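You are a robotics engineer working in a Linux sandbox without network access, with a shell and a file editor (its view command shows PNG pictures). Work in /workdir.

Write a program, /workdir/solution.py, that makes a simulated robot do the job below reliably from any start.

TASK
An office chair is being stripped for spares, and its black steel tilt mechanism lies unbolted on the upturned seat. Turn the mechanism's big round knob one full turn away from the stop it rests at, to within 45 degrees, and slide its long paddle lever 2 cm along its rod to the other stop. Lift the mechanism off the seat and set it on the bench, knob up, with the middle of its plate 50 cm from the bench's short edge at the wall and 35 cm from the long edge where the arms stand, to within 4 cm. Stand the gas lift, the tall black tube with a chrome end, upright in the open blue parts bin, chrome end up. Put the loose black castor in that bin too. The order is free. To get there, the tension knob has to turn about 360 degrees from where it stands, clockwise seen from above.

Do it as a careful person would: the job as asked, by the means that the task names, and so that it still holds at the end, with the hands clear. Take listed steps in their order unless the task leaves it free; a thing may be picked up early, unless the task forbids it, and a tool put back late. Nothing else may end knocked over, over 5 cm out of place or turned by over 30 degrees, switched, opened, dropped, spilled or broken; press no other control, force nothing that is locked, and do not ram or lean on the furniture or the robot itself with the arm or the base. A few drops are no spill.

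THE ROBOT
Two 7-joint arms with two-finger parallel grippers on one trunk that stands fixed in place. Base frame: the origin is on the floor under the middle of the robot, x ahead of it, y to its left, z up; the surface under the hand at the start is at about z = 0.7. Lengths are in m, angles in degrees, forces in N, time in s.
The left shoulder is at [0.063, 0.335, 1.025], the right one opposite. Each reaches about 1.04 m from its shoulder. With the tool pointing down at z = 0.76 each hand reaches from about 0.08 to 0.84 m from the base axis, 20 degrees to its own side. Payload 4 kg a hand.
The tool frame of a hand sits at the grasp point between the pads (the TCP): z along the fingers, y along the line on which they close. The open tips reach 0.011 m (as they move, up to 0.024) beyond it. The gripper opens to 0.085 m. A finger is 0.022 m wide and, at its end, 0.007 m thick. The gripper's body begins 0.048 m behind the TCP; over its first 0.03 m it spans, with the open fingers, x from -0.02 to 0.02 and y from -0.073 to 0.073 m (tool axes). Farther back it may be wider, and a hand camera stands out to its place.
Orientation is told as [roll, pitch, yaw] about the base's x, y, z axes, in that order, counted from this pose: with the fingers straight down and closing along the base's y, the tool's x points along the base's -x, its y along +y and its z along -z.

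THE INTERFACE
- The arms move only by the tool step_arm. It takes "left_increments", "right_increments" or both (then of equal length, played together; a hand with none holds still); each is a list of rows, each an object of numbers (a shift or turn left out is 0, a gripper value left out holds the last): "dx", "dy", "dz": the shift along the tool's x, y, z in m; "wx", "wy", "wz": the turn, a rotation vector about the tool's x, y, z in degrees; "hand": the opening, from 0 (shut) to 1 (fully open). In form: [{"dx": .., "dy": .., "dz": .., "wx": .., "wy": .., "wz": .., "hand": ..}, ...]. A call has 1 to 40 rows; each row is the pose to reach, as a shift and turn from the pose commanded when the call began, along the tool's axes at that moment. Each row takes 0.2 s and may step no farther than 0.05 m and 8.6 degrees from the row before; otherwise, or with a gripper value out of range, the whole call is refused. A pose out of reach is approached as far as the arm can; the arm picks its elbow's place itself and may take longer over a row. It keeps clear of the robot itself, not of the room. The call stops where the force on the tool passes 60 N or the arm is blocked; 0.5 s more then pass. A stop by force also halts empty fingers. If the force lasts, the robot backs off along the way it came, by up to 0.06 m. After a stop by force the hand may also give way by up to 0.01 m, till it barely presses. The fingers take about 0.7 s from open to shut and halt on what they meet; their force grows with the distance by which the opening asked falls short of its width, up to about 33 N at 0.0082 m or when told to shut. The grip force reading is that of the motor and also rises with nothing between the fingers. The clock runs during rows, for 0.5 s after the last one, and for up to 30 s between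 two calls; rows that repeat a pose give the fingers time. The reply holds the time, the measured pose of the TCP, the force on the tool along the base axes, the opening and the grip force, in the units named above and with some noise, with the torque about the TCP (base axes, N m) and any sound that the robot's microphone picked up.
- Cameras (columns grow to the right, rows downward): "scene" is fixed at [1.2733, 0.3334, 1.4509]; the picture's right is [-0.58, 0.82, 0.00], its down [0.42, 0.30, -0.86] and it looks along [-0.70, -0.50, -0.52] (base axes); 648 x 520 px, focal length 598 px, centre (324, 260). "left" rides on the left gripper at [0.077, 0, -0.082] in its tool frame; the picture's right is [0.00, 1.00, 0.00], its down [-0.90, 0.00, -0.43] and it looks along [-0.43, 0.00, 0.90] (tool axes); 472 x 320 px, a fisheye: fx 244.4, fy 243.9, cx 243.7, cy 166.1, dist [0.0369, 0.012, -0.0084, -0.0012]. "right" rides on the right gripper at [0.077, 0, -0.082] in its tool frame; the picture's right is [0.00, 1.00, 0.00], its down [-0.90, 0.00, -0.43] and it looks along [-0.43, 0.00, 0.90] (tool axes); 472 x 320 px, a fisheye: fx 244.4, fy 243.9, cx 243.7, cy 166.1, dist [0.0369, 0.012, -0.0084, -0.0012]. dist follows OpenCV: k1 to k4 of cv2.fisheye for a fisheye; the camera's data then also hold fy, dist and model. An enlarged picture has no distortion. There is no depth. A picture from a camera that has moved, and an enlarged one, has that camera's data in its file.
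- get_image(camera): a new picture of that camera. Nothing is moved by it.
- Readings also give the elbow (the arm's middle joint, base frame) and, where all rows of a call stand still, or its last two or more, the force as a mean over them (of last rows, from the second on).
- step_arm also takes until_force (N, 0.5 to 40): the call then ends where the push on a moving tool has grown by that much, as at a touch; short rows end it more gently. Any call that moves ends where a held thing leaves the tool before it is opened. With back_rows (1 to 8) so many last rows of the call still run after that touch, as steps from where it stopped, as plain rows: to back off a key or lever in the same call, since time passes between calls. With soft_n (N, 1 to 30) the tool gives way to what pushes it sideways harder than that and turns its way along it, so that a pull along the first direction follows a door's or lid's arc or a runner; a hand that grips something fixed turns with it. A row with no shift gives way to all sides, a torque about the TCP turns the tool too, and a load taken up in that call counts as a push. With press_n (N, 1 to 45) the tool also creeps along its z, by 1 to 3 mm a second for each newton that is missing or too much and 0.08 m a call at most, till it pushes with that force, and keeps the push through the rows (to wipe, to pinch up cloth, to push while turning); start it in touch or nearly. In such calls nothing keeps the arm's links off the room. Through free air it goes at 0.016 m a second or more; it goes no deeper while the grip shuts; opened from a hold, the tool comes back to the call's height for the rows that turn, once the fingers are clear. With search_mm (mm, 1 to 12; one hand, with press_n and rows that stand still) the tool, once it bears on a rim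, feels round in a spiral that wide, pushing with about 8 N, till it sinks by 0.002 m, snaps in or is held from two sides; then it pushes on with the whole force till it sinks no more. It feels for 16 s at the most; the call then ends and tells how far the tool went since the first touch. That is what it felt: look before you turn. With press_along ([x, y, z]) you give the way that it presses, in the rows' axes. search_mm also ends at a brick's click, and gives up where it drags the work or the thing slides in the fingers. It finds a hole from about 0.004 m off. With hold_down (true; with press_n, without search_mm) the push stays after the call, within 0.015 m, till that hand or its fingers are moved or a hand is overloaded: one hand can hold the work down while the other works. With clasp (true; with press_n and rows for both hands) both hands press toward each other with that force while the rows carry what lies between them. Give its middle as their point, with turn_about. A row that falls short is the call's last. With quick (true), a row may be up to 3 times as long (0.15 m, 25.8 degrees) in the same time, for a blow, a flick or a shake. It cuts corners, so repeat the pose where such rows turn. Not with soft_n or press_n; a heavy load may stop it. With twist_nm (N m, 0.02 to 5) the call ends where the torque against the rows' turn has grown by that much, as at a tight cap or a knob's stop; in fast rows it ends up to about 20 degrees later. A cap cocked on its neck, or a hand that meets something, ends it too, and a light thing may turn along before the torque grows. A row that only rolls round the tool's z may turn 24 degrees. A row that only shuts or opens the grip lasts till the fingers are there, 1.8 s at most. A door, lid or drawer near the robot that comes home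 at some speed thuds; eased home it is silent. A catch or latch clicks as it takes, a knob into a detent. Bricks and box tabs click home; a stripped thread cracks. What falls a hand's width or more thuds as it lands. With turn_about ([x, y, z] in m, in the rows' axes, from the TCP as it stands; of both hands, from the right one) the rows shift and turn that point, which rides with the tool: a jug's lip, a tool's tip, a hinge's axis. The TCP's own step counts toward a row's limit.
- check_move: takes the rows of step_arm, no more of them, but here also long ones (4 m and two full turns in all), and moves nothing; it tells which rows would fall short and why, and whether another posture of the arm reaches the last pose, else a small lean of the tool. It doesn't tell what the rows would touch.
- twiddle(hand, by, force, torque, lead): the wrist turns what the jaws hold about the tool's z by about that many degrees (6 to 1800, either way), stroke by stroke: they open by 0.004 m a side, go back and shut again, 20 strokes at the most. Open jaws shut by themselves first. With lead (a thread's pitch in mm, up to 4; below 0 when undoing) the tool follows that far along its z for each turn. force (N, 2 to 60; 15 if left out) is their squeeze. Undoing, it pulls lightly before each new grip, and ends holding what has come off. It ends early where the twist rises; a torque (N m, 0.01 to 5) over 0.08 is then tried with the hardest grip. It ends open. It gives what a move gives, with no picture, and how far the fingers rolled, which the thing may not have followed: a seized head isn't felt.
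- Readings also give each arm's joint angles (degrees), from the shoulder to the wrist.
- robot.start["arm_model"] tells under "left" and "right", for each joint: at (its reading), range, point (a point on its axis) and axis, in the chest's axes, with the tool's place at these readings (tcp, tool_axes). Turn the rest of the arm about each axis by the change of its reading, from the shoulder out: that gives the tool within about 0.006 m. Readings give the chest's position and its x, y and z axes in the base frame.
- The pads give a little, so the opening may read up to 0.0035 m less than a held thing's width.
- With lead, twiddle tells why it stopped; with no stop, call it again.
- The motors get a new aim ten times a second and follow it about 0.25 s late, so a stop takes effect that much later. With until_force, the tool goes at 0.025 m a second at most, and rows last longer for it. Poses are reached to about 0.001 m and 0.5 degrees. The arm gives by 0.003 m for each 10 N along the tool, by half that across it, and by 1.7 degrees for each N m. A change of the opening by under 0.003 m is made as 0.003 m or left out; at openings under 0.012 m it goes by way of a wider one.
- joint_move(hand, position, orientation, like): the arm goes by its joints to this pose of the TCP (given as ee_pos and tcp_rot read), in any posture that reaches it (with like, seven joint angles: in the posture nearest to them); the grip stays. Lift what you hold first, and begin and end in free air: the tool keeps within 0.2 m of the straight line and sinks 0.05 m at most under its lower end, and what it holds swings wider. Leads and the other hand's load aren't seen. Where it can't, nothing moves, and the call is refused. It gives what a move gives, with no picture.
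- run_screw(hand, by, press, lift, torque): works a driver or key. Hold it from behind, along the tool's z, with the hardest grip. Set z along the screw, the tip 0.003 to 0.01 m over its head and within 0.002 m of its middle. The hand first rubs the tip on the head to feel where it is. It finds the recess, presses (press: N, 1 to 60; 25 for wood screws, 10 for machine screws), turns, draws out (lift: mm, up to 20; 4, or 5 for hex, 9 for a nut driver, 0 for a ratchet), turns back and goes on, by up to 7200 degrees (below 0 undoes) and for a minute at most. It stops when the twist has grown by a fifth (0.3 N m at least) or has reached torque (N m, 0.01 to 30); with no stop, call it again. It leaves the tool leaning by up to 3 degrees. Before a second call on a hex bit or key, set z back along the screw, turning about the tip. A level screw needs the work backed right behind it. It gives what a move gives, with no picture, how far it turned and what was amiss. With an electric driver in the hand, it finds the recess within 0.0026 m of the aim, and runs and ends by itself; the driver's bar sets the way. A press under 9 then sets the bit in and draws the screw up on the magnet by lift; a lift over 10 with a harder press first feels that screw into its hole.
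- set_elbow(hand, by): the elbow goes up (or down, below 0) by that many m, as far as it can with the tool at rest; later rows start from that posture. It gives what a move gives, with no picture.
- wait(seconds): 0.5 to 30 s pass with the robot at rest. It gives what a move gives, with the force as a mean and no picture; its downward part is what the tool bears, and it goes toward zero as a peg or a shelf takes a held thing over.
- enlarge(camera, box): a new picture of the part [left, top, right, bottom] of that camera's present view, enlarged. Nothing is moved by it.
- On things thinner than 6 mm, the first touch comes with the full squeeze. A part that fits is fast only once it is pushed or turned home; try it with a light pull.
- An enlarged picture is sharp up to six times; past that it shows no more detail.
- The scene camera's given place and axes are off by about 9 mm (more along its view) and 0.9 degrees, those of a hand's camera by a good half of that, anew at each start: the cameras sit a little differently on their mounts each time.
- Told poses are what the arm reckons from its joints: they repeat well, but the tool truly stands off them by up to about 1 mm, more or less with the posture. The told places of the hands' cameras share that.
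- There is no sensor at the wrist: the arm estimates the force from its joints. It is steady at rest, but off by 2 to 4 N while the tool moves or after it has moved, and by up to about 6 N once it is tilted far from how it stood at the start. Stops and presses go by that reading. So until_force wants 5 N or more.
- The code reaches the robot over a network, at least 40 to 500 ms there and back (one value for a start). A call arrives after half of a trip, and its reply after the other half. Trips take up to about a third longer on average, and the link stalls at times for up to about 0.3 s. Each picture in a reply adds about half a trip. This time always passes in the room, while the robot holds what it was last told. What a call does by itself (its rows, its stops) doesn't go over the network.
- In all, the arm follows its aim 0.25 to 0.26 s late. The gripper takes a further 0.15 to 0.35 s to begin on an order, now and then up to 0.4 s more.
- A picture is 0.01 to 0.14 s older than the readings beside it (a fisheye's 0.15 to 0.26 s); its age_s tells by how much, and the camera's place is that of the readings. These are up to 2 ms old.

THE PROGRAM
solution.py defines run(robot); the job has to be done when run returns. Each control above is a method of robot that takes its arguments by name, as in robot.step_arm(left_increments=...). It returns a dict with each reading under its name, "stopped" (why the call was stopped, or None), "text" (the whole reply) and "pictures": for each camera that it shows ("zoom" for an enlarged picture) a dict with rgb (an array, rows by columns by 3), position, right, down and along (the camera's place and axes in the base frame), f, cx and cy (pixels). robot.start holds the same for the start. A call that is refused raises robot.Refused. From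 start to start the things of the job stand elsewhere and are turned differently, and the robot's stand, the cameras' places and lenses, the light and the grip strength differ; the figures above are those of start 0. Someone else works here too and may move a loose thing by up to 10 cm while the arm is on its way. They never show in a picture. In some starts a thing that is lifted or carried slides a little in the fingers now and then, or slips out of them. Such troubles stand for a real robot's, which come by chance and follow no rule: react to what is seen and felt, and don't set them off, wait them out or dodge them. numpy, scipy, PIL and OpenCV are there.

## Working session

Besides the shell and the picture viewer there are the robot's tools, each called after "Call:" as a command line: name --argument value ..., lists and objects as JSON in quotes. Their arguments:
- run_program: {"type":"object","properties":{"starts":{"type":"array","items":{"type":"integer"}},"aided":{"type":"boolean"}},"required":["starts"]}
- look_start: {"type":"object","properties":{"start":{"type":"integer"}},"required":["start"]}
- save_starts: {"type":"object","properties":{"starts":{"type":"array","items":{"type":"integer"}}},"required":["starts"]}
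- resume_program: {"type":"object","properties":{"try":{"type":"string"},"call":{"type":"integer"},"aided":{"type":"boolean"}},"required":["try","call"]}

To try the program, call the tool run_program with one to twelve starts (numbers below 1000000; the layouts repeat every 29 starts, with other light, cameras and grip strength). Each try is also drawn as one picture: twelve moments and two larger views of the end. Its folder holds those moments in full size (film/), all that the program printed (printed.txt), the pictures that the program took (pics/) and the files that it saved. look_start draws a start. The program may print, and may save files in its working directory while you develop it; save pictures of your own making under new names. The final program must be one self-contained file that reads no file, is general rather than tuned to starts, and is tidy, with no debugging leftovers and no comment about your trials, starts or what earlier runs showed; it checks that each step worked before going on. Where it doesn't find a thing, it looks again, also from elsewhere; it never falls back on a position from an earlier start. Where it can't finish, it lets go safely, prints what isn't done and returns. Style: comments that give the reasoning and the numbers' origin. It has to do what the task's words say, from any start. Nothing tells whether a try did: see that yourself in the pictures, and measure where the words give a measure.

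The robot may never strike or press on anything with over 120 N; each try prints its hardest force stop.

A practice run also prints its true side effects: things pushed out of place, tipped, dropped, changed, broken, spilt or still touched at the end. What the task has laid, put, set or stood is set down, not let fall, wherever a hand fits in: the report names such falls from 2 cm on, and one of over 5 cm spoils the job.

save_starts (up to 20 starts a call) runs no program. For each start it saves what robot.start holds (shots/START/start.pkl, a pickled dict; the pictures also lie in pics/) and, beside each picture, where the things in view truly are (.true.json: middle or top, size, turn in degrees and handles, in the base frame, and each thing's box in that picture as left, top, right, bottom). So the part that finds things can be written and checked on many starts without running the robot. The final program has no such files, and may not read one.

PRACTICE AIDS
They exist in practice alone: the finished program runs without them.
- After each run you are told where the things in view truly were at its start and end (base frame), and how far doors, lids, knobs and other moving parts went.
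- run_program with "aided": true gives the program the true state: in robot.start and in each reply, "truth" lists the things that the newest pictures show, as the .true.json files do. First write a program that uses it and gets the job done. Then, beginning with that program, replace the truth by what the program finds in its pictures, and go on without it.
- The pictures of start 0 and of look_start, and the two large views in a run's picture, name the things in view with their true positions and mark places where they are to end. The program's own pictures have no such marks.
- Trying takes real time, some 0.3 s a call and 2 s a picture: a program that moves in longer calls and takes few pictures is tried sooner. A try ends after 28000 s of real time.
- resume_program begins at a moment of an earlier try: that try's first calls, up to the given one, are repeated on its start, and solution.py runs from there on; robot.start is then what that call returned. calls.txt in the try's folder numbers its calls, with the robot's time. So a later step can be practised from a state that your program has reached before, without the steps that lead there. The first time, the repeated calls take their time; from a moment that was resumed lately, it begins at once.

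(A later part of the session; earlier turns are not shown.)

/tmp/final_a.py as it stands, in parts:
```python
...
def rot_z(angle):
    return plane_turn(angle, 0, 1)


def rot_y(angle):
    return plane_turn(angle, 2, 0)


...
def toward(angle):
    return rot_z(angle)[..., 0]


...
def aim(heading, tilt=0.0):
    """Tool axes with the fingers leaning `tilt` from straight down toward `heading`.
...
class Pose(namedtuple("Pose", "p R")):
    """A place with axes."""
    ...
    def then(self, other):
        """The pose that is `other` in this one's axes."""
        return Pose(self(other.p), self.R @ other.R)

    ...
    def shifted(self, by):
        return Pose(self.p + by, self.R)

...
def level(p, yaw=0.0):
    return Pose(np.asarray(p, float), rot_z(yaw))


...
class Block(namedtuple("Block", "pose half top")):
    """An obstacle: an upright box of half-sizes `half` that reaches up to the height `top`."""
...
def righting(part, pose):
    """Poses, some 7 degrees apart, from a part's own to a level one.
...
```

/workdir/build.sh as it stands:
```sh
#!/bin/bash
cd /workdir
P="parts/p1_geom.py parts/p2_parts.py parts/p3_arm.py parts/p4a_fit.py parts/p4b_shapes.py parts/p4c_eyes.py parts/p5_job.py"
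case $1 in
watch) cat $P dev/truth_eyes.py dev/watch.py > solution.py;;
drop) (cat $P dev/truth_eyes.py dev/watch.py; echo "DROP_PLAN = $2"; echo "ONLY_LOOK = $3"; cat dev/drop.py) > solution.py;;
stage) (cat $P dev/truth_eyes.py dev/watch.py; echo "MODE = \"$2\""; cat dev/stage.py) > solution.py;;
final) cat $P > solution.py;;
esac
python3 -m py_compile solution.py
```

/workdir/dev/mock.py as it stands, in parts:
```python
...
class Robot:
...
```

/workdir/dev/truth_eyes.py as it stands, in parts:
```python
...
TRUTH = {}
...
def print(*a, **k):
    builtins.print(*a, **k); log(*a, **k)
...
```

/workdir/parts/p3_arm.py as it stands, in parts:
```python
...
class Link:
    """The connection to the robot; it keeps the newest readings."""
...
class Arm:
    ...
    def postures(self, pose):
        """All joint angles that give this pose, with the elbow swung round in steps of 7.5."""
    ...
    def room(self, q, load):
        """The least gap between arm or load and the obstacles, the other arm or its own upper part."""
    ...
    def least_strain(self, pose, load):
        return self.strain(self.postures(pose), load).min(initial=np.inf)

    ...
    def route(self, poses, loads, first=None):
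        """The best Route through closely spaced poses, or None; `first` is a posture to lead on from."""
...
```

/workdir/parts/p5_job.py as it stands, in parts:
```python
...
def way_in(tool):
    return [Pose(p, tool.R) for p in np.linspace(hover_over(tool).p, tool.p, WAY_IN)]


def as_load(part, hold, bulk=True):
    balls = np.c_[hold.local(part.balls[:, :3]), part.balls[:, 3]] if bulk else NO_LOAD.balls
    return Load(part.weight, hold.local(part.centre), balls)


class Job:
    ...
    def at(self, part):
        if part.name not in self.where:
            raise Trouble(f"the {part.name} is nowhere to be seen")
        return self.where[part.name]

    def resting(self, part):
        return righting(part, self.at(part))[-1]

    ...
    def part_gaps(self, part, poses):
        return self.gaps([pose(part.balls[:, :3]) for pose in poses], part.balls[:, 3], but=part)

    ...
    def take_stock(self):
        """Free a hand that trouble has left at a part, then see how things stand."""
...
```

```bash
cd /workdir; cat parts/p4a_fit.py parts/p4b_shapes.py; cat dev/stage.py
```

```text
# ------------------------------------------------------------------------------- pictures

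EDGE_SPACING = 0.005        # between the points that stand for a model's edges


class Shape:
    """What a thing looks like: a union of convex solids, each given by its corners."""

    def __init__(self, *solids):
        self.solids = solids
        planes, rows = [], []
        for corners in solids:
            hull = ConvexHull(corners)
            planes.append(np.unique(hull.equations.round(6), axis=0))
            for face, k in np.argwhere(hull.neighbors > np.arange(len(hull.neighbors))[:, None]):
                normals = hull.equations[[face, hull.neighbors[face, k]], :3]
                a, b = corners[np.delete(hull.simplices[face], k)]
                count = int(np.ceil(np.linalg.norm(b - a) / EDGE_SPACING - 0.2))
                if normals[0] @ normals[1] < 0.9999:
                    rows += [[a + (b - a) * (i + 0.5) / count, (b - a) / count, *normals] for i in range(count)]
        rows = np.array(rows)
        self.points, self.pieces, self.normals = rows[:, 0], rows[:, 1], rows[:, 2:]
        # Facets that stand for a round surface meet at under 40 degrees, and show no crease.
        self.crease = (rows[:, 2] * rows[:, 3]).sum(1) < np.cos(np.radians(40))
        self.planes = np.vstack(planes) + [0, 0, 0, 0.0003]     # shrunk, lest edges hide themselves
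        self.first_planes = np.cumsum([0] + [len(p) for p in planes[:-1]])

    def hides(self, points, eye):
        """Whether the line from each point to the eye runs through one of the solids."""
        near = points @ self.planes[:, :3].T + self.planes[:, 3]
        far = self.planes[:, :3] @ eye + self.planes[:, 3]
        crossing = near / (near - far + 1e-12)
        enters = np.maximum.reduceat(np.where(near > far, crossing, 0), self.first_planes, 1)
        leaves = np.minimum.reduceat(np.where(near > far, 1, crossing), self.first_planes, 1)
        return (np.maximum(enters, 0) < np.minimum(leaves, 1)).any(1)

    def edges(self, pose, eye, most=600):
        """Middles and spans of the short pieces of crease and outline that the eye sees."""
        eye = pose.local(eye)
        facing = (self.normals @ eye > np.einsum("nkj,nj->nk", self.normals, self.points)).sum(1)
        seen = np.flatnonzero((facing == 1) | ((facing == 2) & self.crease))
        seen = seen[np.linspace(0, len(seen) - 1, min(most, len(seen))).astype(int)]
        seen = seen[~self.hides(self.points[seen], eye)]
        return pose(self.points[seen]), self.pieces[seen] @ pose.R.T


def sample(image, uv):
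    """The image's values at pixels uv (any leading shape); 0 outside it."""
    maps = np.float32(uv).reshape(len(uv), -1, 2)
    return cv2.remap(image, maps, None, cv2.INTER_LINEAR).reshape(uv.shape[:-1] + image.shape[2:])


class View:
    """A picture with its camera; `mount` corrects the told place, in the camera's own axes."""

    def __init__(self, picture, mount):
        axes = np.array([picture["right"], picture["down"], picture["along"]], float).T
        self.camera = Pose(np.array(picture["position"], float), axes).then(mount)
        self.focal = np.array([picture["f"], picture.get("fy", picture["f"])])
        self.centre = np.array([picture["cx"], picture["cy"]])
        self.fisheye = picture["dist"] if picture.get("model") == "fisheye" else None
        self.rgb = np.float32(picture["rgb"])
        # On a log scale an edge between two blacks counts as much as one between two light greys.
        self.logs = np.log(self.rgb + 20)
        self.clear = np.ones(self.rgb.shape[:2], np.float32)    # 0 where the robot is in the way
        self.blockers = []                                      # (shape, pose) of things in the way
        self.slopes_at = {}

    def project(self, points):
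        seen = self.camera.local(points)
        if self.fisheye is None:
            scale = 1 / np.maximum(seen[..., 2], 1e-3)
        else:
            aside = np.hypot(seen[..., 0], seen[..., 1]) + 1e-9
            angle = np.minimum(np.arctan2(aside, seen[..., 2]), 1.5)
            scale = angle * np.polyval([*self.fisheye[::-1], 1], angle * angle) / aside
        return self.centre + self.focal * seen[..., :2] * scale[..., None]

    def pixels(self, size, at):
        """How many pixels a length spans at a place."""
        return size * self.focal[0] / np.linalg.norm(at - self.camera.p, axis=-1)

    def normals(self, points, pieces):
        """The unit normals and the lengths, in the picture, of short pieces of edge."""
        along = self.project(points + pieces / 2) - self.project(points - pieces / 2) + 1e-9
        return unit(along[:, ::-1] * [1, -1]), np.linalg.norm(along, axis=1)

    def blot(self, points):
        """Mark what lies within the outline of some points as hidden."""
        cv2.fillConvexPoly(self.clear, cv2.convexHull(np.int32(self.project(points).clip(-9999, 9999).round())), 0)

    def sees(self, points):
        seen = sample(self.clear, self.project(points)) > 0.99
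        for shape, pose in self.blockers:
            seen &= ~shape.hides(pose.local(points), pose.local(self.camera.p))
        return seen

    def slopes(self, blur):
        """The picture's slopes along its two axes (rows, columns, 3 colours) after some blur."""
        blur = 0.7 * 1.3 ** max(0, round(np.log(blur / 0.7) / np.log(1.3)))
        if blur not in self.slopes_at:
            smooth = cv2.GaussianBlur(self.logs, (0, 0), blur)
            self.slopes_at[blur] = [cv2.Sobel(smooth, cv2.CV_32F, *axis, scale=blur / 8) for axis in ((1, 0), (0, 1))]
        return self.slopes_at[blur]

    def grain(self, spread):
        """The edges' directions as (cos, sin) of twice their angle, spread over so many pixels.

        The length is near 1 at any clear edge, faint or strong, and near 0 on plain surfaces.
        """
        across, down = self.slopes(max(0.8, spread / 2.5))
        tensor = np.dstack([(across ** 2 - down ** 2).sum(2), (2 * across * down).sum(2), (across ** 2 + down ** 2).sum(2)])
        tensor = cv2.GaussianBlur(tensor, (0, 0), spread)
        return tensor[..., :2] / (tensor[..., 2:] + FAINT ** 2) * self.clear[..., None]


FAINT = 0.035               # a slope this small is wood grain or noise rather than an edge
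# score: the share of the edges in view that the picture shows; seen, pieces: the share and the
# number of the edges' pieces that are in view.
Match = namedtuple("Match", "score pose seen pieces", defaults=(0.0, 0))


def scan(view, shape, poses, shifts, tolerance):
    """For each pose, the Match at the best of some shifts; edges count within about `tolerance`."""
    grain = view.grain(max(0.6, np.median([view.pixels(tolerance, pose.p) for pose in poses])))
    matches = []
    for pose in poses:
        points, pieces = shape.edges(pose, view.camera.p, 200)
        normals, lengths = view.normals(points, pieces)
        wanted = toward(2 * bearing(normals))[:, :2] * (lengths / lengths.sum())[:, None]
        scores = sample(grain, view.project(points + shifts[:, None])).reshape(len(shifts), -1) @ wanted.ravel()
        matches.append(Match(scores.max(), pose.shifted(shifts[scores.argmax()])))
    return sorted(matches, key=lambda match: -match.score)


# For each piece of edge: how its offset follows a nudge of the pose, the offset (m) to the
# picture's edge, how clear that is (0 to 1), how far it was sought (m) and its pixels in view.
Edges = namedtuple("Edges", "follows offsets clearness widths lengths")


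def seek_edges(view, shape, pose, reach):
    """Look across each of a shape's edges for the picture's edge, within about `reach` (m)."""
    points, pieces = shape.edges(pose, view.camera.p)
    uv, scale = view.project(points), view.pixels(1.0, points)
    normals, lengths = view.normals(points, pieces)
    width = np.maximum(reach * scale, 1.0)
    steps = width[:, None] * np.linspace(-2, 2, 33)
    spots = uv[:, None] + steps[..., None] * normals[:, None]
    across, down = (sample(slope, spots) for slope in view.slopes(max(0.9, np.median(width) / 5)))
    c, s = normals.T[..., None, None]
    square, aslant = ((across * c + down * s) ** 2).sum(2), ((down * c - across * s) ** 2).sum(2)
    clearness = np.maximum(square - 3 * aslant, 0) / (square + FAINT ** 2) * (sample(view.clear, spots) > 0.99)
    clearness *= square >= ndimage.maximum_filter1d(square, 3, axis=1)
    clearness[:, [0, -1]] = 0
    best = np.arange(len(uv)), (clearness * square ** 0.15 * np.exp(-0.5 * (steps / width[:, None]) ** 2)).argmax(1)
    follows = np.stack([((view.project(points + 1e-4 * axis) - uv) * normals).sum(1) for axis in np.eye(3)], 1)
    follows /= 1e-4 * scale[:, None]
    return Edges(np.c_[follows, np.cross(points - pose.p, follows)], steps[best] / scale, clearness[best],
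                 width / scale, lengths * view.sees(points))


def fit(view, shape, pose, give, reach):
    """Pull a shape onto a picture's edges, from up to `reach` away, and give the Match.

    give: how far it may be off along and about the base's axes (m, rad); 0 holds it fast.
    The score is the share of the edges in view that are found within 1.2 mm or one pixel.
    """
    total, give = np.zeros(6), np.asarray(give, float)
    for width in np.r_[np.geomspace(reach, 0.0012, 5), 0.0012, 0.0012]:
        edges = seek_edges(view, shape, pose, width)
        if np.count_nonzero(edges.lengths) < 40:
            return Match(0.0, pose)
        shares = edges.clearness * edges.lengths / edges.lengths.sum()
        step, scaled = np.zeros(6), edges.follows * give
        prior = np.divide(total, give, out=np.zeros(6), where=give > 0)
        for _ in range(4):
            # Neighbours on an edge err together: the whole counts as some 50 independent points.
            weights = 50 * shares / (edges.widths ** 2 + 4 * (edges.offsets - edges.follows @ step) ** 2)
            step = give * np.linalg.solve(scaled.T * weights @ scaled + np.eye(6), scaled.T * weights @ edges.offsets - prior)
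        pose, total = pose.nudged(step), total + step
    met = np.abs(edges.offsets - edges.follows @ step) < edges.widths
    return Match(shares[met].sum(), pose, np.mean(edges.lengths > 0), np.count_nonzero(edges.lengths))


# ------------------------------------------------------------------------------- what things look like

def circle(radius):
    """Points round a circle in the xy plane, close enough to pass for round."""
    count = int(np.clip(2 * np.pi * radius / EDGE_SPACING, 12, 36))
    return radius * toward(np.arange(count) * 360 / count)


def drum(x, y, radius, bottom, top, top_radius=None):
    return np.vstack([circle(radius) + [x, y, bottom], circle(top_radius or radius) + [x, y, top]])


def rod(a, b, radius):
    """A level round bar."""
    ring = circle(radius) @ (rot_z(bearing(np.subtract(b, a))) @ rot_y(90)).T
    return np.vstack([ring + a, ring + b])


def slab(xs, ys, zs, rounding=0.0):
    """A box between two values on each axis, with its upright edges rounded."""
    ring = circle(rounding) if rounding else np.zeros((1, 3))
    return np.vstack([ring + [x, y, z] for x in (xs[0] + rounding, xs[1] - rounding)
                      for y in (ys[0] + rounding, ys[1] - rounding) for z in zs])


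BENCH_SIZE = np.array([0.775, 1.30])
BENCH_SHAPE = Shape(slab((0, BENCH_SIZE[0]), (-BENCH_SIZE[1], 0), (-0.0002, 0), 0.015))
PADDLE_SHAPE = Shape(level(PADDLE, PADDLE_YAW)(slab((-0.0275, 0.0275), (-0.0165, 0.0165), (-0.0045, 0.0045))))


@cache
def mechanism_shape(slide):
    """Plate, housing, knob, socket and its bore; then the lever, slid out by so much."""
    bend = np.array([-0.168, -0.007, 0.019])
    lever = [rod(bend + [0.133 + slide, 0, 0], bend, 0.003), rod(bend, [-0.206, -0.029, 0.019], 0.003),
             *PADDLE_SHAPE.solids]
    return Shape(slab((-0.087, 0.087), (-0.12, 0.12), (0, 0.003), 0.012),
                 slab((-0.0345, 0.0345), (-0.0825, 0.098), (0.003, 0.0335), 0.006),
                 drum(0, 0.056, 0.0255, 0.048, 0.084, 0.025),
                 drum(0, -0.038, 0.018, 0.0335, 0.066), drum(0, -0.038, 0.014, 0.066, 0.0662),
                 *[solid - [slide, 0, 0] for solid in lever])


# Sides, back, front, floor and the lip inside the back.
BIN_SHAPE = Shape(slab((-0.1175, 0.1175), (0.0705, 0.073), (0, BIN_RIM)),
                  slab((-0.1175, 0.1175), (-0.073, -0.0705), (0, BIN_RIM)),
                  *[slab(xs, (-0.0705, 0.0705), zs) for xs, zs in (
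                      ((-0.1175, -0.115), (0, BIN_RIM)), ((0.115, 0.1175), (0, 0.0655)),
                      ((-0.115, 0.115), (0, 0.004)), ((-0.115, -0.1055), (0.11, 0.12)))])
# Wheel, the white ring's two rims, hood, boss and stem.
CASTOR_SHAPE = Shape(drum(0, 0, 0.0295, 0.0015, 0.0525), drum(0, 0, 0.027, 0.0525, CASTOR_TOP),
                     drum(0, 0, 0.0205, CASTOR_TOP, 0.0542),
                     np.vstack([0.033 * toward(np.linspace(-88, 56, 15)) + [0, 0, z] for z in (0.008, 0.05)]),
                     rod([0.0, -0.0215, 0.028], [0.036, -0.0215, 0.028], 0.0105),
                     rod([0.036, -0.0215, 0.028], [0.059, -0.0215, 0.028], 0.0045))
# Tube, chrome end and the valve's button.
GAS_LIFT_SHAPE = Shape(drum(0, 0, 0.0245, 0, 0.216), drum(0, 0, 0.0135, 0.216, 0.343), drum(0, 0, 0.004, 0.343, 0.351))
# The pads of the open fingers, in the tool's axes.
PADS_SHAPE = Shape(*[slab((-0.011, 0.011), ys, (-0.0265, 0.0115)) for ys in ((0.0425, 0.0485), (-0.0485, -0.0425))])
# What else of the open gripper its camera sees: each finger and its links, and the palm.
GRIPPER_SOLIDS = [solid * [1, side, 1] for side in (1, -1) for solid in (
    slab((-0.012, 0.012), (0.0415, 0.056), (-0.03, 0.0125)), slab((-0.019, 0.019), (0.033, 0.075), (-0.05, -0.03)),
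    slab((-0.02, 0.02), (0, 0.075), (-0.08, -0.046)))]


# ---- dev only: topple the gas lift on purpose / falsify beliefs, to practise the recovery
def stage_lie(job, dice):
    job.take_stock(); g = job.at(GAS_LIFT)
    job.in_hand = GAS_LIFT
    for heading in dice.permutation(np.arange(-20, 141, 10)):
        grasp = Grasp(Pose(0.19 * UP - 0.004 * toward(heading), aim(heading, 75)), 0.049, 0)
        try: job.plan_reach(GAS_LIFT, [(job.right, grasp)], False); break
        except Trouble: pass
    arm = job.take(GAS_LIFT, [grasp], partial(job.plan_reach, GAS_LIFT)).arm
    g = job.at(GAS_LIFT); t = arm.target; log('STAGE heading', heading)
    for a in (8, 16, 24): arm.go(tipped(g.p + 0.025 * toward(heading), heading, a).then(t).shifted(0.002 * UP))
    arm.grip(FULL_OPENING); job.link.call('wait', seconds=2); job.let_go(arm); job.eyes.dropped.add(GAS_LIFT.name)
    for _ in range(3):
        job.take_stock()
        if job.in_bin(GAS_LIFT): return print('in bin')
        if GAS_LIFT.name in job.where: p = job.at(GAS_LIFT); print('sees', p.p.round(3), f'tilt {p.tilt:.0f} toward {bearing(p.R[:, 2]):.0f}')
        try: job.bin_gas_lift()
        except Trouble as e: print(e)
    job.take_stock(); print('in bin' if job.in_bin(GAS_LIFT) else 'FAILED')
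def stage_move(dice):
    _take = Job.take; done = set()
    def take(job, part, grasps, planner):
        if part.name not in done:
            done.add(part.name)
            for other in [part] + ([BIN] if part is CASTOR else []):
                p = job.at(other); d = dice.uniform(0.05, 0.1) * toward(dice.uniform(0, 360)) * (0.5 if other is MECHANISM else 1)
                job.where[other.name] = level(p.p + d, p.yaw + dice.uniform(-20, 20) * (other is not GAS_LIFT)); print('falsified', other.name, d.round(3))
        return _take(job, part, grasps, planner)
    Job.take = take
def run(robot):
    for t in robot.start.get('truth') or []: TRUTH[t['name']] = t
    dice = np.random.default_rng(int(abs(robot.start['pictures']['left']['rgb'].astype(int).sum())))
    if MODE == 'lie': stage_lie(Job(robot), dice)
    else: stage_move(dice); _run(robot)
    log(f'END cpu {time.process_time():.0f}')
```

```bash
cd /workdir; cat parts/p4c_eyes.py; cat dev/mock.py; cat dev/allmock.sh
```

```text
# ------------------------------------------------------------------------------- finding things

SEAT_HEIGHT = 0.059
AS_TOLD = level([0, 0, 0])

# The ground plan: a grid over all that the arms reach in front of the robot.
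CELL = 0.004
PLAN = np.stack(np.meshgrid(np.arange(0.1, 1.1, CELL), np.arange(-0.7, 1.0, CELL), BENCH, indexing="ij"), -1)[:, :, 0]


def square(half, step):
    """Level shifts that fill a square."""
    run = np.arange(-half, half + step / 2, step)
    return np.array([[x, y, 0] for x in run for y in run])


def blur(plan, size):
    return cv2.GaussianBlur(np.float32(plan), (0, 0), size / CELL)


class Colours:
    """A view's colours on the ground plan, cut at any height above the bench.

    Blueness counts from the wooden bench's, which takes out the camera's colour cast: the black
    parts then come to about 0.17 and the bin to over 0.4.
    """

    def __init__(self, view):
        self.view = view
        self.blueness = view.logs @ np.float32([-0.5, -0.5, 1])
        middle = PLAN[(np.abs(PLAN[..., :2] - [0.55, 0.1]) < [0.25, 0.5]).all(-1)][::7]
        middle = middle[view.sees(middle)]
        # What stands on the bench is bluer than it, so the bench is among the least blue.
        self.blueness -= np.percentile(sample(self.blueness, view.project(middle)), 30) if len(middle) else 0

    def at(self, image, height):
        return sample(image * self.view.clear, self.view.project(PLAN + height * UP))

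    def black(self, height):
        blueness = self.at(self.blueness, height)
        return (blueness > 0.08) * np.where(blueness < 0.4, 1.0, 0.3)

    def blue_patch(self):
        return blur(self.at(self.blueness, BIN_RIM / 2) > 0.4, 0.05)

    def black_patch(self):
        return blur(self.black(SEAT_HEIGHT), 0.07)

    def black_column(self):
        return blur(np.mean([self.black(height) for height in np.linspace(0.02, 0.2, 5)], 0), 0.012)

    def bench_corner(self):
        """High where the bench ends both toward the robot and to the left, with the wall beyond."""
        x, y = CELL * np.mgrid[-70:71, -70:71]
        inward = np.minimum(x, -y)
        return cv2.filter2D(np.float32(self.at(self.blueness, 0) > 0.07), -1, -np.sign(inward) * (np.abs(inward) < 0.03),
                            borderType=cv2.BORDER_CONSTANT)

    def white_ring(self):
        radius = CELL * np.hypot(*np.mgrid[-8:9, -8:9])
        ring, beside = np.abs(radius - 0.024) < 0.003, (radius < 0.018) | (np.abs(radius - 0.031) < 0.002)
        light = self.at(self.view.rgb.mean(2), CASTOR_TOP)
        return cv2.filter2D(light, -1, ring / ring.sum() - beside / beside.sum())


# How to search for a part.  hint: a map that is high where it may be; the `spots` best places on
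# it are searched `within` so far, at turns `turn` apart and on supports of these `heights`.
# least: the score from which a fit is believed.  tilts: how it may lean after a fall.
Search = namedtuple("Search", "hint spots within turn heights least tilts", defaults=((),))
SEARCHES = {BIN.name: Search(Colours.blue_patch, 1, 0.06, 6, [0], 0.3),
            CASTOR.name: Search(Colours.white_ring, 3, 0.012, 12, [0], 0.45),
            GAS_LIFT.name: Search(Colours.black_column, 100, 0.03, 360, [0], 0.4, np.linspace(13, 90, 12)),
            MECHANISM.name: Search(Colours.black_patch, 48, 0.036, 5, [SEAT_HEIGHT, 0], 0.35, [17])}
STANDING = [0.02, 0.02, 0.002, 0.005, 0.005, 0.2]      # the give of a thing on a known support
FALLEN = [0.02, 0.02, 0.003, 0.1, 0.1, 0.1]


def peaks(hint, count, spacing):
    """The highest places on a map, each more than `spacing` from the others along x or y."""
    hint, spots, reach = hint.copy(), [], int(spacing / CELL)
    floor = max(0.25 * hint.max(), 0)
    while len(spots) < count and hint.max() > floor:
        i, j = np.unravel_index(hint.argmax(), hint.shape)
        spots.append(PLAN[i, j])
        hint[max(i - reach + 1, 0):i + reach, max(j - reach + 1, 0):j + reach] = floor
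    return spots


def moved(a, b, shift=0.012, turn=8):
    """Whether two sightings differ by more than a grasp or a set-down forgives."""
    return apart(a.p, b.p) > shift or np.trace(a.R.T @ b.R) < 1 + 2 * np.cos(np.radians(turn))


def settled(part, pose):
    """A fitted pose without the fit's noise.  Leaning under 7 degrees, a part would right itself."""
    if pose.tilt < 7:
        support = min(BENCH + np.array(SEARCHES[part.name].heights), key=lambda z: abs(z - pose.p[2]))
        return level(at_height(pose.p, support), pose.yaw * (part is not GAS_LIFT))
    # The gas lift is round: its x is taken to point the way that it leans.
    return Pose(pose.p, rot_z(bearing(pose.R[:, 2])) @ rot_y(min(pose.tilt, 90))) if part is GAS_LIFT else pose


def fallen_poses(part, spot):
    """How a part may have come to rest over a spot: level, or leaning with one edge on the bench."""
    search = SEARCHES[part.name]
    poses = [level(at_height(spot, BENCH + height)) for height in search.heights]
    for tilt in search.tilts:
        rise = abs(part.pivot) * np.sin(np.radians(tilt))
        directions = np.linspace(0, 360, int(np.sin(np.radians(tilt)) * 60), endpoint=False)     # 6 degrees apart
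        poses += [Pose(at_height(spot, BENCH + rise), tipped(spot, direction, tilt).R) for direction in directions]
    return poses


def merit(match):
    """Of two equally good fits, the one that more of the picture speaks for is the better."""
    return match.score * np.sqrt(match.pieces)


def promising(view, shape, spots, within, turn):
    """The eight best unlike poses round some spots (poses), from a scan at all turns."""
    poses, picked = [Pose(spot.p, rot_z(yaw) @ spot.R) for spot in spots for yaw in np.arange(0, 360, turn)], []
    for match in scan(view, shape, poses, square(within, min(0.006, within / 4)), 0.003):
        if len(picked) < 8 and all(moved(match.pose, other, turn=20) for other in picked):
            picked.append(match.pose)
    return picked


def fit_part(view, shape, pose):
    return fit(view, shape, pose, STANDING if pose.is_level else FALLEN, 0.005)


def best_fit(view, shape, spots, within, turn, before):
    """The best Match round some spots.  Things mostly stay put: the pose `before` wins a near tie."""
    poses = promising(view, shape, spots, within, turn) + ([before] if before else [])
    return max((fit_part(view, shape, pose) for pose in poses),
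               key=lambda match: merit(match) * (1.03 if before and not moved(match.pose, before) else 1))


def evidence(views, shape, pose):
    """How many more pieces of edge the views show at a pose than the 30 % that chance does."""
    near = [scan(view, shape, [pose], square(0.012, 0.003), 0.003)[0].pose for view in views]
    matches = [fit(view, shape, pose, STANDING, 0.005) for view, pose in zip(views, near)]
    return sum((match.score - 0.3) * match.pieces for match in matches)


class Eyes:
    """The two hand cameras, and what they last showed of the parts."""

    def __init__(self, link, arms):
        self.link, self.arms = link, arms
        self.mounts = {arm: self.find_mount(arm, link.readings["pictures"][arm.side]) for arm in arms}
        self.where = {}             # part's name -> its pose
        self.dropped = set()        # names of the parts that have slipped and not been set down since
        self.slide = 0.0            # how far the lever is out

    @staticmethod
    def find_mount(arm, picture):
        """A camera sits some 5 mm off its told place; where it shows its own pads tells how."""
        view, tool = View(picture, AS_TOLD), arm.pose
        shifts = np.vstack([square(0.0128, 0.0016) + depth * UP for depth in np.arange(-0.02, 0.021, 0.002)])
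        rough, = scan(view, PADS_SHAPE, [tool], shifts @ view.camera.R.T, 0.001)
        pads = fit(view, PADS_SHAPE, rough.pose, [0.006] * 3 + [0.005] * 3, 0.002)
        if pads.score < 0.35:
            return AS_TOLD
        return view.camera.inverse().then(tool).then(pads.pose.inverse()).then(view.camera)

    def shape(self, part):
        if part is MECHANISM:
            return mechanism_shape(round(self.slide, 3))
        return {BIN.name: BIN_SHAPE, CASTOR.name: CASTOR_SHAPE, GAS_LIFT.name: GAS_LIFT_SHAPE}[part.name]

    def view(self, arm, box=None):
        """A new picture from an open hand, whole or a box of it enlarged, with the robot blotted out."""
        if box is None:
            picture = self.link.call("get_image", camera=arm.side)["pictures"][arm.side]
        else:
            picture = self.link.call("enlarge", camera=arm.side, box=box)["pictures"]["zoom"]
        view = View(picture, self.mounts[arm])
        for solid in GRIPPER_SOLIDS:
            view.blot(arm.pose((solid[:, None] + solid).reshape(-1, 3) / 2))
        centres, radii = arm.other.balls(arm.other.joints, arm.other.load)
        for centre, radius in zip(centres[0], radii):
            if view.camera.local(centre)[2] > radius:
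                view.blot(centre + circle(radius) @ view.camera.R.T)
        return view

    def enlarged(self, arm, view, shape, pose):
        """A closer view of a thing, unless it fills the picture already."""
        uv = view.project(pose(shape.points))
        middle, half = (uv.min(0) + uv.max(0)) / 2, max(np.ptp(uv, axis=0).max() / 2 + 10, 40)   # 6 times at most
        box = np.clip([middle - half, middle + half], 0, view.clear.shape[::-1]).astype(int)
        return self.view(arm, box.ravel().tolist()) if half < 120 and (box[1] - box[0]).min() > 20 else view

    def views(self, arms):
        self.link.call("wait", seconds=0.5)         # a picture is up to 0.26 s older than its readings
        return {arm: self.view(arm) for arm in arms}

    def searches(self, part, view, anywhere):
        """Where to search for a part, the likeliest first, as (spots, how far round them).

        Even where it was last seen, a part has to beat the other spots: half of its edges may
        well fit there after someone has shifted it.
        """
        search, before = SEARCHES[part.name], self.where.get(part.name)
        if not anywhere:
            return [([before.shifted(shift) for shift in square(0.08, 0.08)], 0.042)]
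        spots = [level(spot + height * UP) for spot in peaks(search.hint(Colours(view)), search.spots, 2 * search.within)
                 for height in search.heights]
        spots = [before] + spots if before else spots
        batch = 5 * search.turn             # some 1800 poses at a time
        return [(spots[first:first + batch], search.within) for first in range(0, len(spots), batch)]

    def landed(self, part, views):
        """The pose in which a dropped part has come to rest, or None.

        In one view an upright tube looks much like one that lies pointing away, so each view's
        guesses are judged in all views.
        """
        shape, fallen = self.shape(part), (fallen_poses(part, self.where[part.name].p), 0.15)
        guesses = [settled(part, fit_part(view, shape, pose).pose) for view in views
                   for area in (self.searches(part, view, True)[0], fallen)
                   for pose in promising(view, shape, *area, SEARCHES[part.name].turn)]
        weights = [evidence(views, shape, pose) for pose in guesses]
        return guesses[np.argmax(weights)] if max(weights) > 0 else None

    def find(self, part, views, anywhere=True):
        """Look for a part, anywhere or within 0.12 m of its place, and note its pose; False if it doesn't show."""
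        search, shape, before = SEARCHES[part.name], self.shape(part), self.where.get(part.name)
        others = [(self.shape(other), self.where[other.name]) for other in (BIN, GAS_LIFT)
                  if other is not part and other.name in self.where]
        for view in views.values():
            view.blockers = others
        stages = list(zip_longest(*(self.searches(part, view, anywhere) for view in views.values())))
        if anywhere and before and part.name in self.dropped:
            before = self.landed(part, views.values())
            stages = [[([before], 0.012)] * len(views)] + stages if before else stages
        for stage in stages:
            rough = [(best_fit(view, shape, *area, search.turn, before), arm, view)
                     for (arm, view), area in zip(views.items(), stage) if area]
            # The nearer camera sees more of a part's top, and its own errors count for less.
            rough.sort(key=lambda found: -merit(found[0]) / np.linalg.norm(found[2].camera.p - found[0].pose.p))
            for match, arm, whole in rough:
                if match.score < 0.7 * search.least:
                    continue
                view = self.enlarged(arm, whole, shape, match.pose)
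                view.blockers = others
                match = best_fit(view, shape, [settled(part, match.pose)], 0.012, search.turn, before)
                # From close by a hand may see little of a part; less will do to confirm what is known.
                least = search.least * (1 if anywhere or moved(match.pose, before) else 0.75)
                if match.score >= least and match.seen >= (0.4 if anywhere else 0.15):
                    self.where[part.name] = settled(part, match.pose)
                    if part is MECHANISM and match.seen > 0.5:
                        self.read_lever(view, match.pose)
                    return True
        return False

    def read_lever(self, view, pose):
        shifts = np.array([[-out, y, 0] for out in np.arange(-0.003, 0.0235, 0.001) for y in np.arange(-3, 4) / 1000])
        rough, = scan(view, PADDLE_SHAPE, [pose], shifts @ pose.R.T, 0.001)
        paddle = fit(view, PADDLE_SHAPE, rough.pose, [0.003, 0.003, 0, 0, 0, 0], 0.0015)
        if paddle.score > 0.35 and paddle.seen > 0.7:
            out = -pose.local(paddle.pose.p)[0]
            # The reading is good to about 0.005 m, and the lever is most likely at one of its stops.
            self.slide = 0.0 if out < 0.007 else LEVER_TRAVEL if out > LEVER_TRAVEL - 0.007 else out

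    @staticmethod
    def bench_corner(view, near=None):
        """The bench's corner at the wall and the robot, with x across the bench; or None."""
        spots = [near.p] if near else peaks(Colours(view).bench_corner(), 1, CELL)
        if spots:
            rough = scan(view, BENCH_SHAPE, [level(spots[0], yaw) for yaw in range(-12, 13)], square(0.02, 0.004), 0.003)
            match = fit(view, BENCH_SHAPE, rough[0].pose, [0.02, 0.02, 0, 0, 0, 0.05], 0.006)
            if match.score > 0.3:
                return match.pose
        return None

    def clutter(self, views, corner):
        """All else that lies on the bench, the seat too: what no view shows in the bench's colour."""
        seen, bare = np.zeros((2,) + PLAN.shape[:2], bool)
        for view in views:
            colours = Colours(view)
            for part in PARTS:
                for solid in self.shape(part).solids if part.name in self.where else []:
                    view.blot((self.where[part.name](solid)[:, None] + circle(0.012)).reshape(-1, 3))
            clear = colours.at(np.ones_like(view.clear), SEAT_HEIGHT / 2) > 0.99
            seen |= clear
            bare |= clear & (np.abs(colours.at(cv2.blur(colours.blueness, (3, 3)), SEAT_HEIGHT / 2)) < 0.09)
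        inside = (np.abs(corner.local(PLAN)[..., :2] * [1, -1] - BENCH_SIZE / 2) < BENCH_SIZE / 2 - 0.04).all(-1)
        patches, count = ndimage.label(ndimage.binary_opening(seen & inside & ~bare, np.ones((3, 3))))
        covered = np.zeros(patches.shape, np.uint8)
        for patch in range(1, count + 1):
            cells = np.argwhere(patches == patch)
            if len(cells) * CELL ** 2 > 0.02 ** 2:      # its hull, since fingers and parts hide some of it
                cv2.fillConvexPoly(covered, cv2.convexHull(np.int32(cells[:, ::-1])), 1)
        return Clutter(CELL * (ndimage.distance_transform_edt(1 - covered) - ndimage.distance_transform_edt(covered)),
                       BENCH + SEAT_HEIGHT)


class Clutter(namedtuple("Clutter", "aside top")):
    """An obstacle of any outline, given as the distance to it on the ground plan."""

    def distance(self, points):
        cells = np.clip(((points[..., :2] - PLAN[0, 0, :2]) / CELL).round().astype(int), 0, np.array(self.aside.shape) - 1)
        return outside(np.stack([self.aside[cells[..., 0], cells[..., 1]], points[..., 2] - self.top], -1))
"""Kinematic mock of the robot, for testing the planner offline."""
import os,sys,pickle,time,numpy as np
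sys.path.insert(0,'/workdir')
import solution as S
from tab import truth
from scipy.spatial.transform import Rotation as Rot
class Refused(Exception): pass
class Robot:
    Refused=Refused
    def __init__(s,n):
        s.start=pickle.load(open(f'/workdir/shots/{n}/start.pkl','rb')); s.r=dict(s.start); s.r['t']=0
        S.TRUTH.clear(); S.TRUTH.update(truth(n)); s.job=None; s.held=None
    def arm(s,h): return s.job.left if h=='left' else s.job.right
    def put(s,h,pose,q):
        s.r[h+'_ee_pos']=pose.p.round(4).tolist(); s.r[h+'_tcp_rot']=Rot.from_matrix(pose.R@S.TOOL_AT_ZERO).as_euler('xyz',degrees=True).tolist(); s.r[h+'_joint angles']=list(q)
        if s.held and s.held[0]==h: s.W[s.held[1].name]=pose.then(s.held[2])
    def out(s,st=None): s.r['stopped']=st; return dict(s.r)
    def wait(s,seconds): s.r['t']+=seconds; return s.out()
    def joint_move(s,hand,position,orientation,like):
        s.r['t']+=max(1.7,np.abs(np.array(like)-s.r[hand+'_joint angles']).max()/27)
        s.put(hand,S.Pose(np.array(position),Rot.from_euler('xyz',orientation,degrees=True).as_matrix()@S.TOOL_AT_ZERO),like); return s.out()
    def step_arm(s,**k):
        h='left' if 'left_increments' in k else 'right'; a=s.arm(h); rows=k[h+'_increments']; r=rows[-1]; s.r['t']+=.5+.2*len(rows)
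        if 'hand' in r:
            if r['hand']==0:
                p=s.job.in_hand; loc=s.W[p.name].local(a.target.p)
                w={'castor':.06,'gas lift':.027 if loc[2]>.22 else .049}.get(p.name,.057 if loc[0]>-.1 else .036); s.r[h+'_grip_width']=w
                s.held=(h,p,a.target.inverse().then(s.W[p.name]))
            else: s.r[h+'_grip_width']=r['hand']*.085; s.held=None
            return s.out()
        t=a.target; pose=S.Pose(t([r['dx'],r['dy'],r['dz']]),t.R@Rot.from_rotvec([r['wx'],r['wy'],r['wz']],degrees=True).as_matrix()); st=None
        if 'until_force' in k and s.held and a.load is not S.NO_LOAD:
            z=pose.then(s.held[2]).p[2]; pose=pose.shifted([0,0,(0.70 if s.held[1] is S.MECHANISM else 0.705)-z]); st='touch'
        if s.held and a.load is S.NO_LOAD: s.held=None
        q=a.postures(pose)
        if not len(q): return s.out('out of reach')
        s.put(h,pose,q[np.abs(q-a.joints).sum(1).argmin()]); return s.out(st)
def go(n,quiet=True):
    R=Robot(n); tp=S.truth_pose
    R.W={p.name:tp(p) for p in S.PARTS}; c=np.array(S.TRUTH['assembly bench']['top'])
    class E:
        slide=0
        def __init__(s,l,a): s.where={}; s.dropped=set()
        def views(s,arms): return {a:None for a in arms}
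        def find(s,part,views,anywhere=True):
            w=R.W[part.name]; s.where[part.name]=S.level(w.p,w.yaw*(part is not S.GAS_LIFT)); R.W[part.name]=s.where[part.name]; return True
        def bench_corner(s,v,near=None): return S.level(c+[-0.39,0.65,0])
        def clutter(s,v,corner): return Two([S.Block(S.level(c+[0.244,-0.391,0],-62),np.array([0.234,0.218]),0.759),S.Block(S.level(c+[-0.06,0.5,0]),np.array([0.03,0.175]),0.759)])
    class Two:
        top=0.759
        def __init__(s,b): s.b=b
        def distance(s,p): return np.minimum(*[b.distance(p) for b in s.b])
    S.Eyes=E; S.Link.call=S._call; S.log=lambda *a,**k:None
    out=[f'START {n}']; S.print=lambda *a:out.append('   !! '+' '.join(map(str,a))) if a[0]!='All done.' else None
    if not hasattr(S.Job,'_take'): S.Job._take,S.Job._init,S.Arm._follow=S.Job.take,S.Job.__init__,S.Arm.follow
    def init(job,robot): R.job=job; S.Job._init(job,robot)
    def take(job,part,grasps,planner):
        p=S.Job._take(job,part,grasps,planner); t=p.grasp.hold
        o=f"{part.name[:3]} {p.arm.side[0]} t{np.degrees(np.arccos(np.clip(-t.R[2,2],-1,1))):.0f}"
        if p.place: o+=f" to {((R.W['bin'].local(p.place.pose.p) if part is not S.MECHANISM else p.place.pose.p-job.goal)[:2]*1000).round().astype(int)} {p.place.pose.yaw:.0f} pc{p.place.cost:.0f}"
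        out.append(o+f' c{p.route.cost:.0f}'); return p
    def fol(a,poses,post,w=0):
        q=np.array(post); S.Arm._follow(a,poses,post,w)
        if a.load is not S.NO_LOAD and a.load.weight>5: out[-1]+=' z%.2f tq%.1f rm%.3f'%(max(p.p[2] for p in poses),a.shoulder_torque(q,a.load).max(),a.room(q,S.NO_LOAD).min())
    S.Job.__init__,S.Job.take,S.Arm.follow=init,take,fol
    if os.environ.get('ONLY'):
        t0=time.time(); job=S.Job(R); job.take_stock(); R.W['castor']=R.W['bin'].then(S.level([-.02,.015,.005],30)); R.W['tilt mechanism']=S.level(job.goal,60); job.take_stock(); job.bin_gas_lift(); job.take_stock()
    else: t0=time.time(); S._run(R)
    print(' | '.join(out),'cpu %.0f'%(time.time()-t0),flush=True)
if __name__=='__main__':
    for n in sys.argv[1:]: go(int(n))
#!/bin/bash
cd /workdir; export OMP_NUM_THREADS=1
(./py dev/mock.py $(seq 0 2 28) > /tmp/m0.txt 2>&1 &  ./py dev/mock.py $(seq 1 2 28) > /tmp/m1.txt 2>&1; wait)
cat /tmp/m0.txt /tmp/m1.txt | sort -k2 -n | sed 's/START //; s/  */ /g'
```

```bash
cd /workdir; ./build.sh watch; cat > dev/lie_dbg.py <<'E'
import sys,numpy as np
sys.path.insert(0,'/workdir/dev')
import mock, solution as S
from mock import *
cases={1:([0.577,-0.31,0.724],88,78),2:([0.529,-0.433,0.724],87,84),3:([0.538,-0.27,0.724],90,74),4:([0.38,-0.385,0.724],90,55),5:([0.594,-0.347,0.724],80,92),6:([0.478,-0.414,0.724],81,50)}
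def setup(n):
    R=Robot(n); tp=S.truth_pose
    R.W={p.name:tp(p) for p in S.PARTS}; c=np.array(S.TRUTH['assembly bench']['top'])
    class Two:
        top=0.759
        def __init__(s,b): s.b=b
        def distance(s,p): return np.minimum(*[b.distance(p) for b in s.b])
    class E:
        slide=0
        def __init__(s,l,a): s.where={}; s.dropped=set()
        def views(s,arms): return {a:None for a in arms}
        def find(s,part,views,anywhere=True): s.where[part.name]=R.W[part.name]; return True
        def bench_corner(s,v,near=None): return S.level(c+[-0.39,0.65,0])
        def clutter(s,v,corner): return Two([S.Block(S.level(c+[0.244,-0.391,0],-62),np.array([0.234,0.218]),0.759),S.Block(S.level(c+[-0.06,0.5,0]),np.array([0.03,0.175]),0.759)])
    S.Eyes=E; S.Link.call=S._call; S.log=lambda *a,**k:None
    job=S.Job(R); R.job=job; job.take_stock()
    R.W['castor']=R.W['bin'].then(S.level([-.02,.015,.005],30)); R.W['tilt mechanism']=S.level(job.goal,60)
    return R,job
if __name__=='__main__':
  for n,(p,t,d) in cases.items():
    R,job=setup(n)
    print(n,'gas was',R.W['gas lift'].p.round(3),'bin',R.W['bin'].p.round(3),round(R.W['bin'].yaw))
    R.W['gas lift']=S.Pose(np.array(p),S.rot_z(d)@S.rot_y(t)); job.take_stock()
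    G=S.GAS_LIFT; job.in_hand=G
    print(' resting',job.resting(G).p.round(3), 'gap lying',job.part_gaps(G,[job.at(G)]).round(3))
    for h in range(0,360,20):
      for height,tilt in ((0.19,75),(0.285,55)):
        hold=S.Pose(height*S.UP-0.004*S.toward(h),S.aim(h,tilt))
        for arm in job.arms:
            tool=job.at(G).shifted(S.ALMOST).then(hold); q=arm.postures(tool)
            if tool.R[2,2]<-0.7 and len(q):
                ld=S.as_load(G,hold,False)
                rt=arm.route(S.way_in(job.at(G).then(hold))+[p.then(hold) for p in S.righting(G,job.at(G))[1:]],[ld]*40)
                print('  ',h,height,arm.side,'room %.3f'%arm.room(q,ld).max(),'room0 %.3f'%arm.room(arm.postures(job.at(G).then(hold)),ld).max(),'strain %.1f'%arm.least_strain(tool,ld),'route',rt and round(rt.cost,1))
E
./py dev/lie_dbg.py
```

```text
1 gas was [ 0.532 -0.324  0.7  ] bin [ 0.449 -0.128  0.7  ] -71
 resting [ 0.572 -0.334  0.699] gap lying [-0.052]
   0 0.19 left room -0.027 room0 -0.037 strain inf route None
   0 0.19 right room -0.027 room0 -0.037 strain inf route None
   0 0.285 left room -0.020 room0 -0.020 strain inf route None
   20 0.19 right room -0.043 room0 -0.053 strain inf route None
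   320 0.19 left room -0.008 room0 -0.015 strain inf route None
   320 0.19 right room -0.008 room0 -0.015 strain inf route None
   340 0.19 left room -0.012 room0 -0.022 strain inf route None
   340 0.19 right room -0.012 room0 -0.022 strain inf route None
   340 0.285 left room -0.009 room0 -0.018 strain inf route None
   340 0.285 right room -0.009 room0 -0.018 strain inf route None
2 gas was [ 0.574 -0.327  0.7  ] bin [ 0.438 -0.141  0.7  ] 152
 resting [ 0.527 -0.457  0.699] gap lying [-0.026]
   0 0.19 left room -0.025 room0 -0.025 strain inf route None
   0 0.19 right room -0.025 room0 -0.025 strain inf route None
   0 0.285 left room -0.016 room0 -0.019 strain inf route None
   0 0.285 right room -0.016 room0 -0.019 strain inf route None
   20 0.19 right room -0.020 room0 -0.020 strain inf route None
   20 0.285 left room -0.018 room0 -0.023 strain inf route None
   20 0.285 right room -0.018 room0 -0.023 strain inf route None
   40 0.19 right room -0.013 room0 -0.013 strain inf route None
   320 0.19 left room -0.019 room0 -0.019 strain inf route None
   320 0.19 right room -0.019 room0 -0.019 strain inf route None
   340 0.19 left room -0.027 room0 -0.037 strain inf route None
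   340 0.19 right room -0.027 room0 -0.037 strain inf route None
   340 0.285 left room -0.028 room0 -0.030 strain inf route None
   340 0.285 right room -0.028 room0 -0.030 strain inf route None
3 gas was [ 0.523 -0.448  0.7  ] bin [ 0.429 -0.129  0.7  ] 157
 resting [ 0.531 -0.294  0.699] gap lying [-0.019]
   0 0.19 left room -0.006 room0 -0.008 strain inf route None
   0 0.19 right room -0.006 room0 -0.008 strain inf route None
   0 0.285 left room 0.025 room0 0.015 strain 3.8 route None
   20 0.19 right room -0.014 room0 -0.014 strain inf route None
   20 0.285 left room 0.009 room0 -0.001 strain inf route None
   320 0.19 left room -0.005 room0 -0.015 strain inf route None
   320 0.19 right room -0.005 room0 -0.015 strain inf route None
   340 0.19 left room -0.003 room0 -0.003 strain inf route None
   340 0.19 right room -0.003 room0 -0.003 strain inf route None
   340 0.285 left room 0.009 room0 -0.001 strain inf route None
4 gas was [ 0.505 -0.453  0.7  ] bin [ 0.4   -0.265  0.7  ] 172
 resting [ 0.366 -0.405  0.699] gap lying [-0.027]
   0 0.19 left room -0.032 room0 -0.042 strain inf route None
   0 0.19 right room -0.032 room0 -0.042 strain inf route None
   0 0.285 left room 0.023 room0 0.015 strain 4.5 route None
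   0 0.285 right room 0.023 room0 0.015 strain 4.3 route 6.0
   20 0.19 right room -0.033 room0 -0.034 strain inf route None
   20 0.285 right room 0.001 room0 -0.004 strain inf route None
   40 0.19 right room -0.014 room0 -0.015 strain inf route None
   320 0.19 left room -0.019 room0 -0.019 strain inf route None
   320 0.19 right room -0.019 room0 -0.019 strain inf route None
   340 0.19 left room -0.030 room0 -0.031 strain inf route None
   340 0.19 right room -0.030 room0 -0.031 strain inf route None
   340 0.285 left room 0.009 room0 -0.001 strain inf route None
   340 0.285 right room 0.009 room0 -0.001 strain inf route None
5 gas was [ 0.515 -0.281  0.7  ] bin [ 0.443 -0.122  0.7  ] 174
 resting [ 0.595 -0.368  0.699] gap lying [-0.016]
   0 0.19 left room -0.010 room0 -0.011 strain inf route None
   0 0.19 right room -0.010 room0 -0.011 strain inf route None
   0 0.285 left room -0.017 room0 -0.017 strain inf route None
   0 0.285 right room -0.017 room0 -0.017 strain inf route None
   20 0.19 right room -0.021 room0 -0.026 strain inf route None
   20 0.285 left room -0.011 room0 -0.018 strain inf route None
   320 0.19 left room -0.018 room0 -0.018 strain inf route None
   320 0.19 right room -0.018 room0 -0.018 strain inf route None
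   320 0.285 left room -0.012 room0 -0.012 strain inf route None
   320 0.285 right room -0.012 room0 -0.012 strain inf route None
   340 0.19 left room -0.011 room0 -0.018 strain inf route None
   340 0.19 right room -0.011 room0 -0.018 strain inf route None
   340 0.285 left room -0.015 room0 -0.015 strain inf route None
   340 0.285 right room -0.015 room0 -0.015 strain inf route None
6 gas was [ 0.324 -0.343  0.7  ] bin [ 0.38  -0.084  0.7  ] 90
 resting [ 0.464 -0.43   0.699] gap lying [-0.026]
   0 0.19 right room -0.004 room0 -0.014 strain inf route None
   0 0.285 right room 0.011 room0 0.001 strain 9.0 route None
   20 0.19 right room -0.020 room0 -0.029 strain inf route None
   40 0.19 right room -0.029 room0 -0.029 strain inf route None
   320 0.19 left room -0.001 room0 -0.001 strain inf route None
   320 0.19 right room -0.001 room0 -0.001 strain inf route None
   320 0.285 left room -0.019 room0 -0.029 strain inf route None
   320 0.285 right room -0.019 room0 -0.029 strain inf route None
   340 0.19 left room 0.003 room0 0.001 strain inf route None
   340 0.19 right room 0.003 room0 0.001 strain inf route None
   340 0.285 left room -0.005 room0 -0.015 strain inf route None
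   340 0.285 right room -0.005 room0 -0.015 strain inf route None
```

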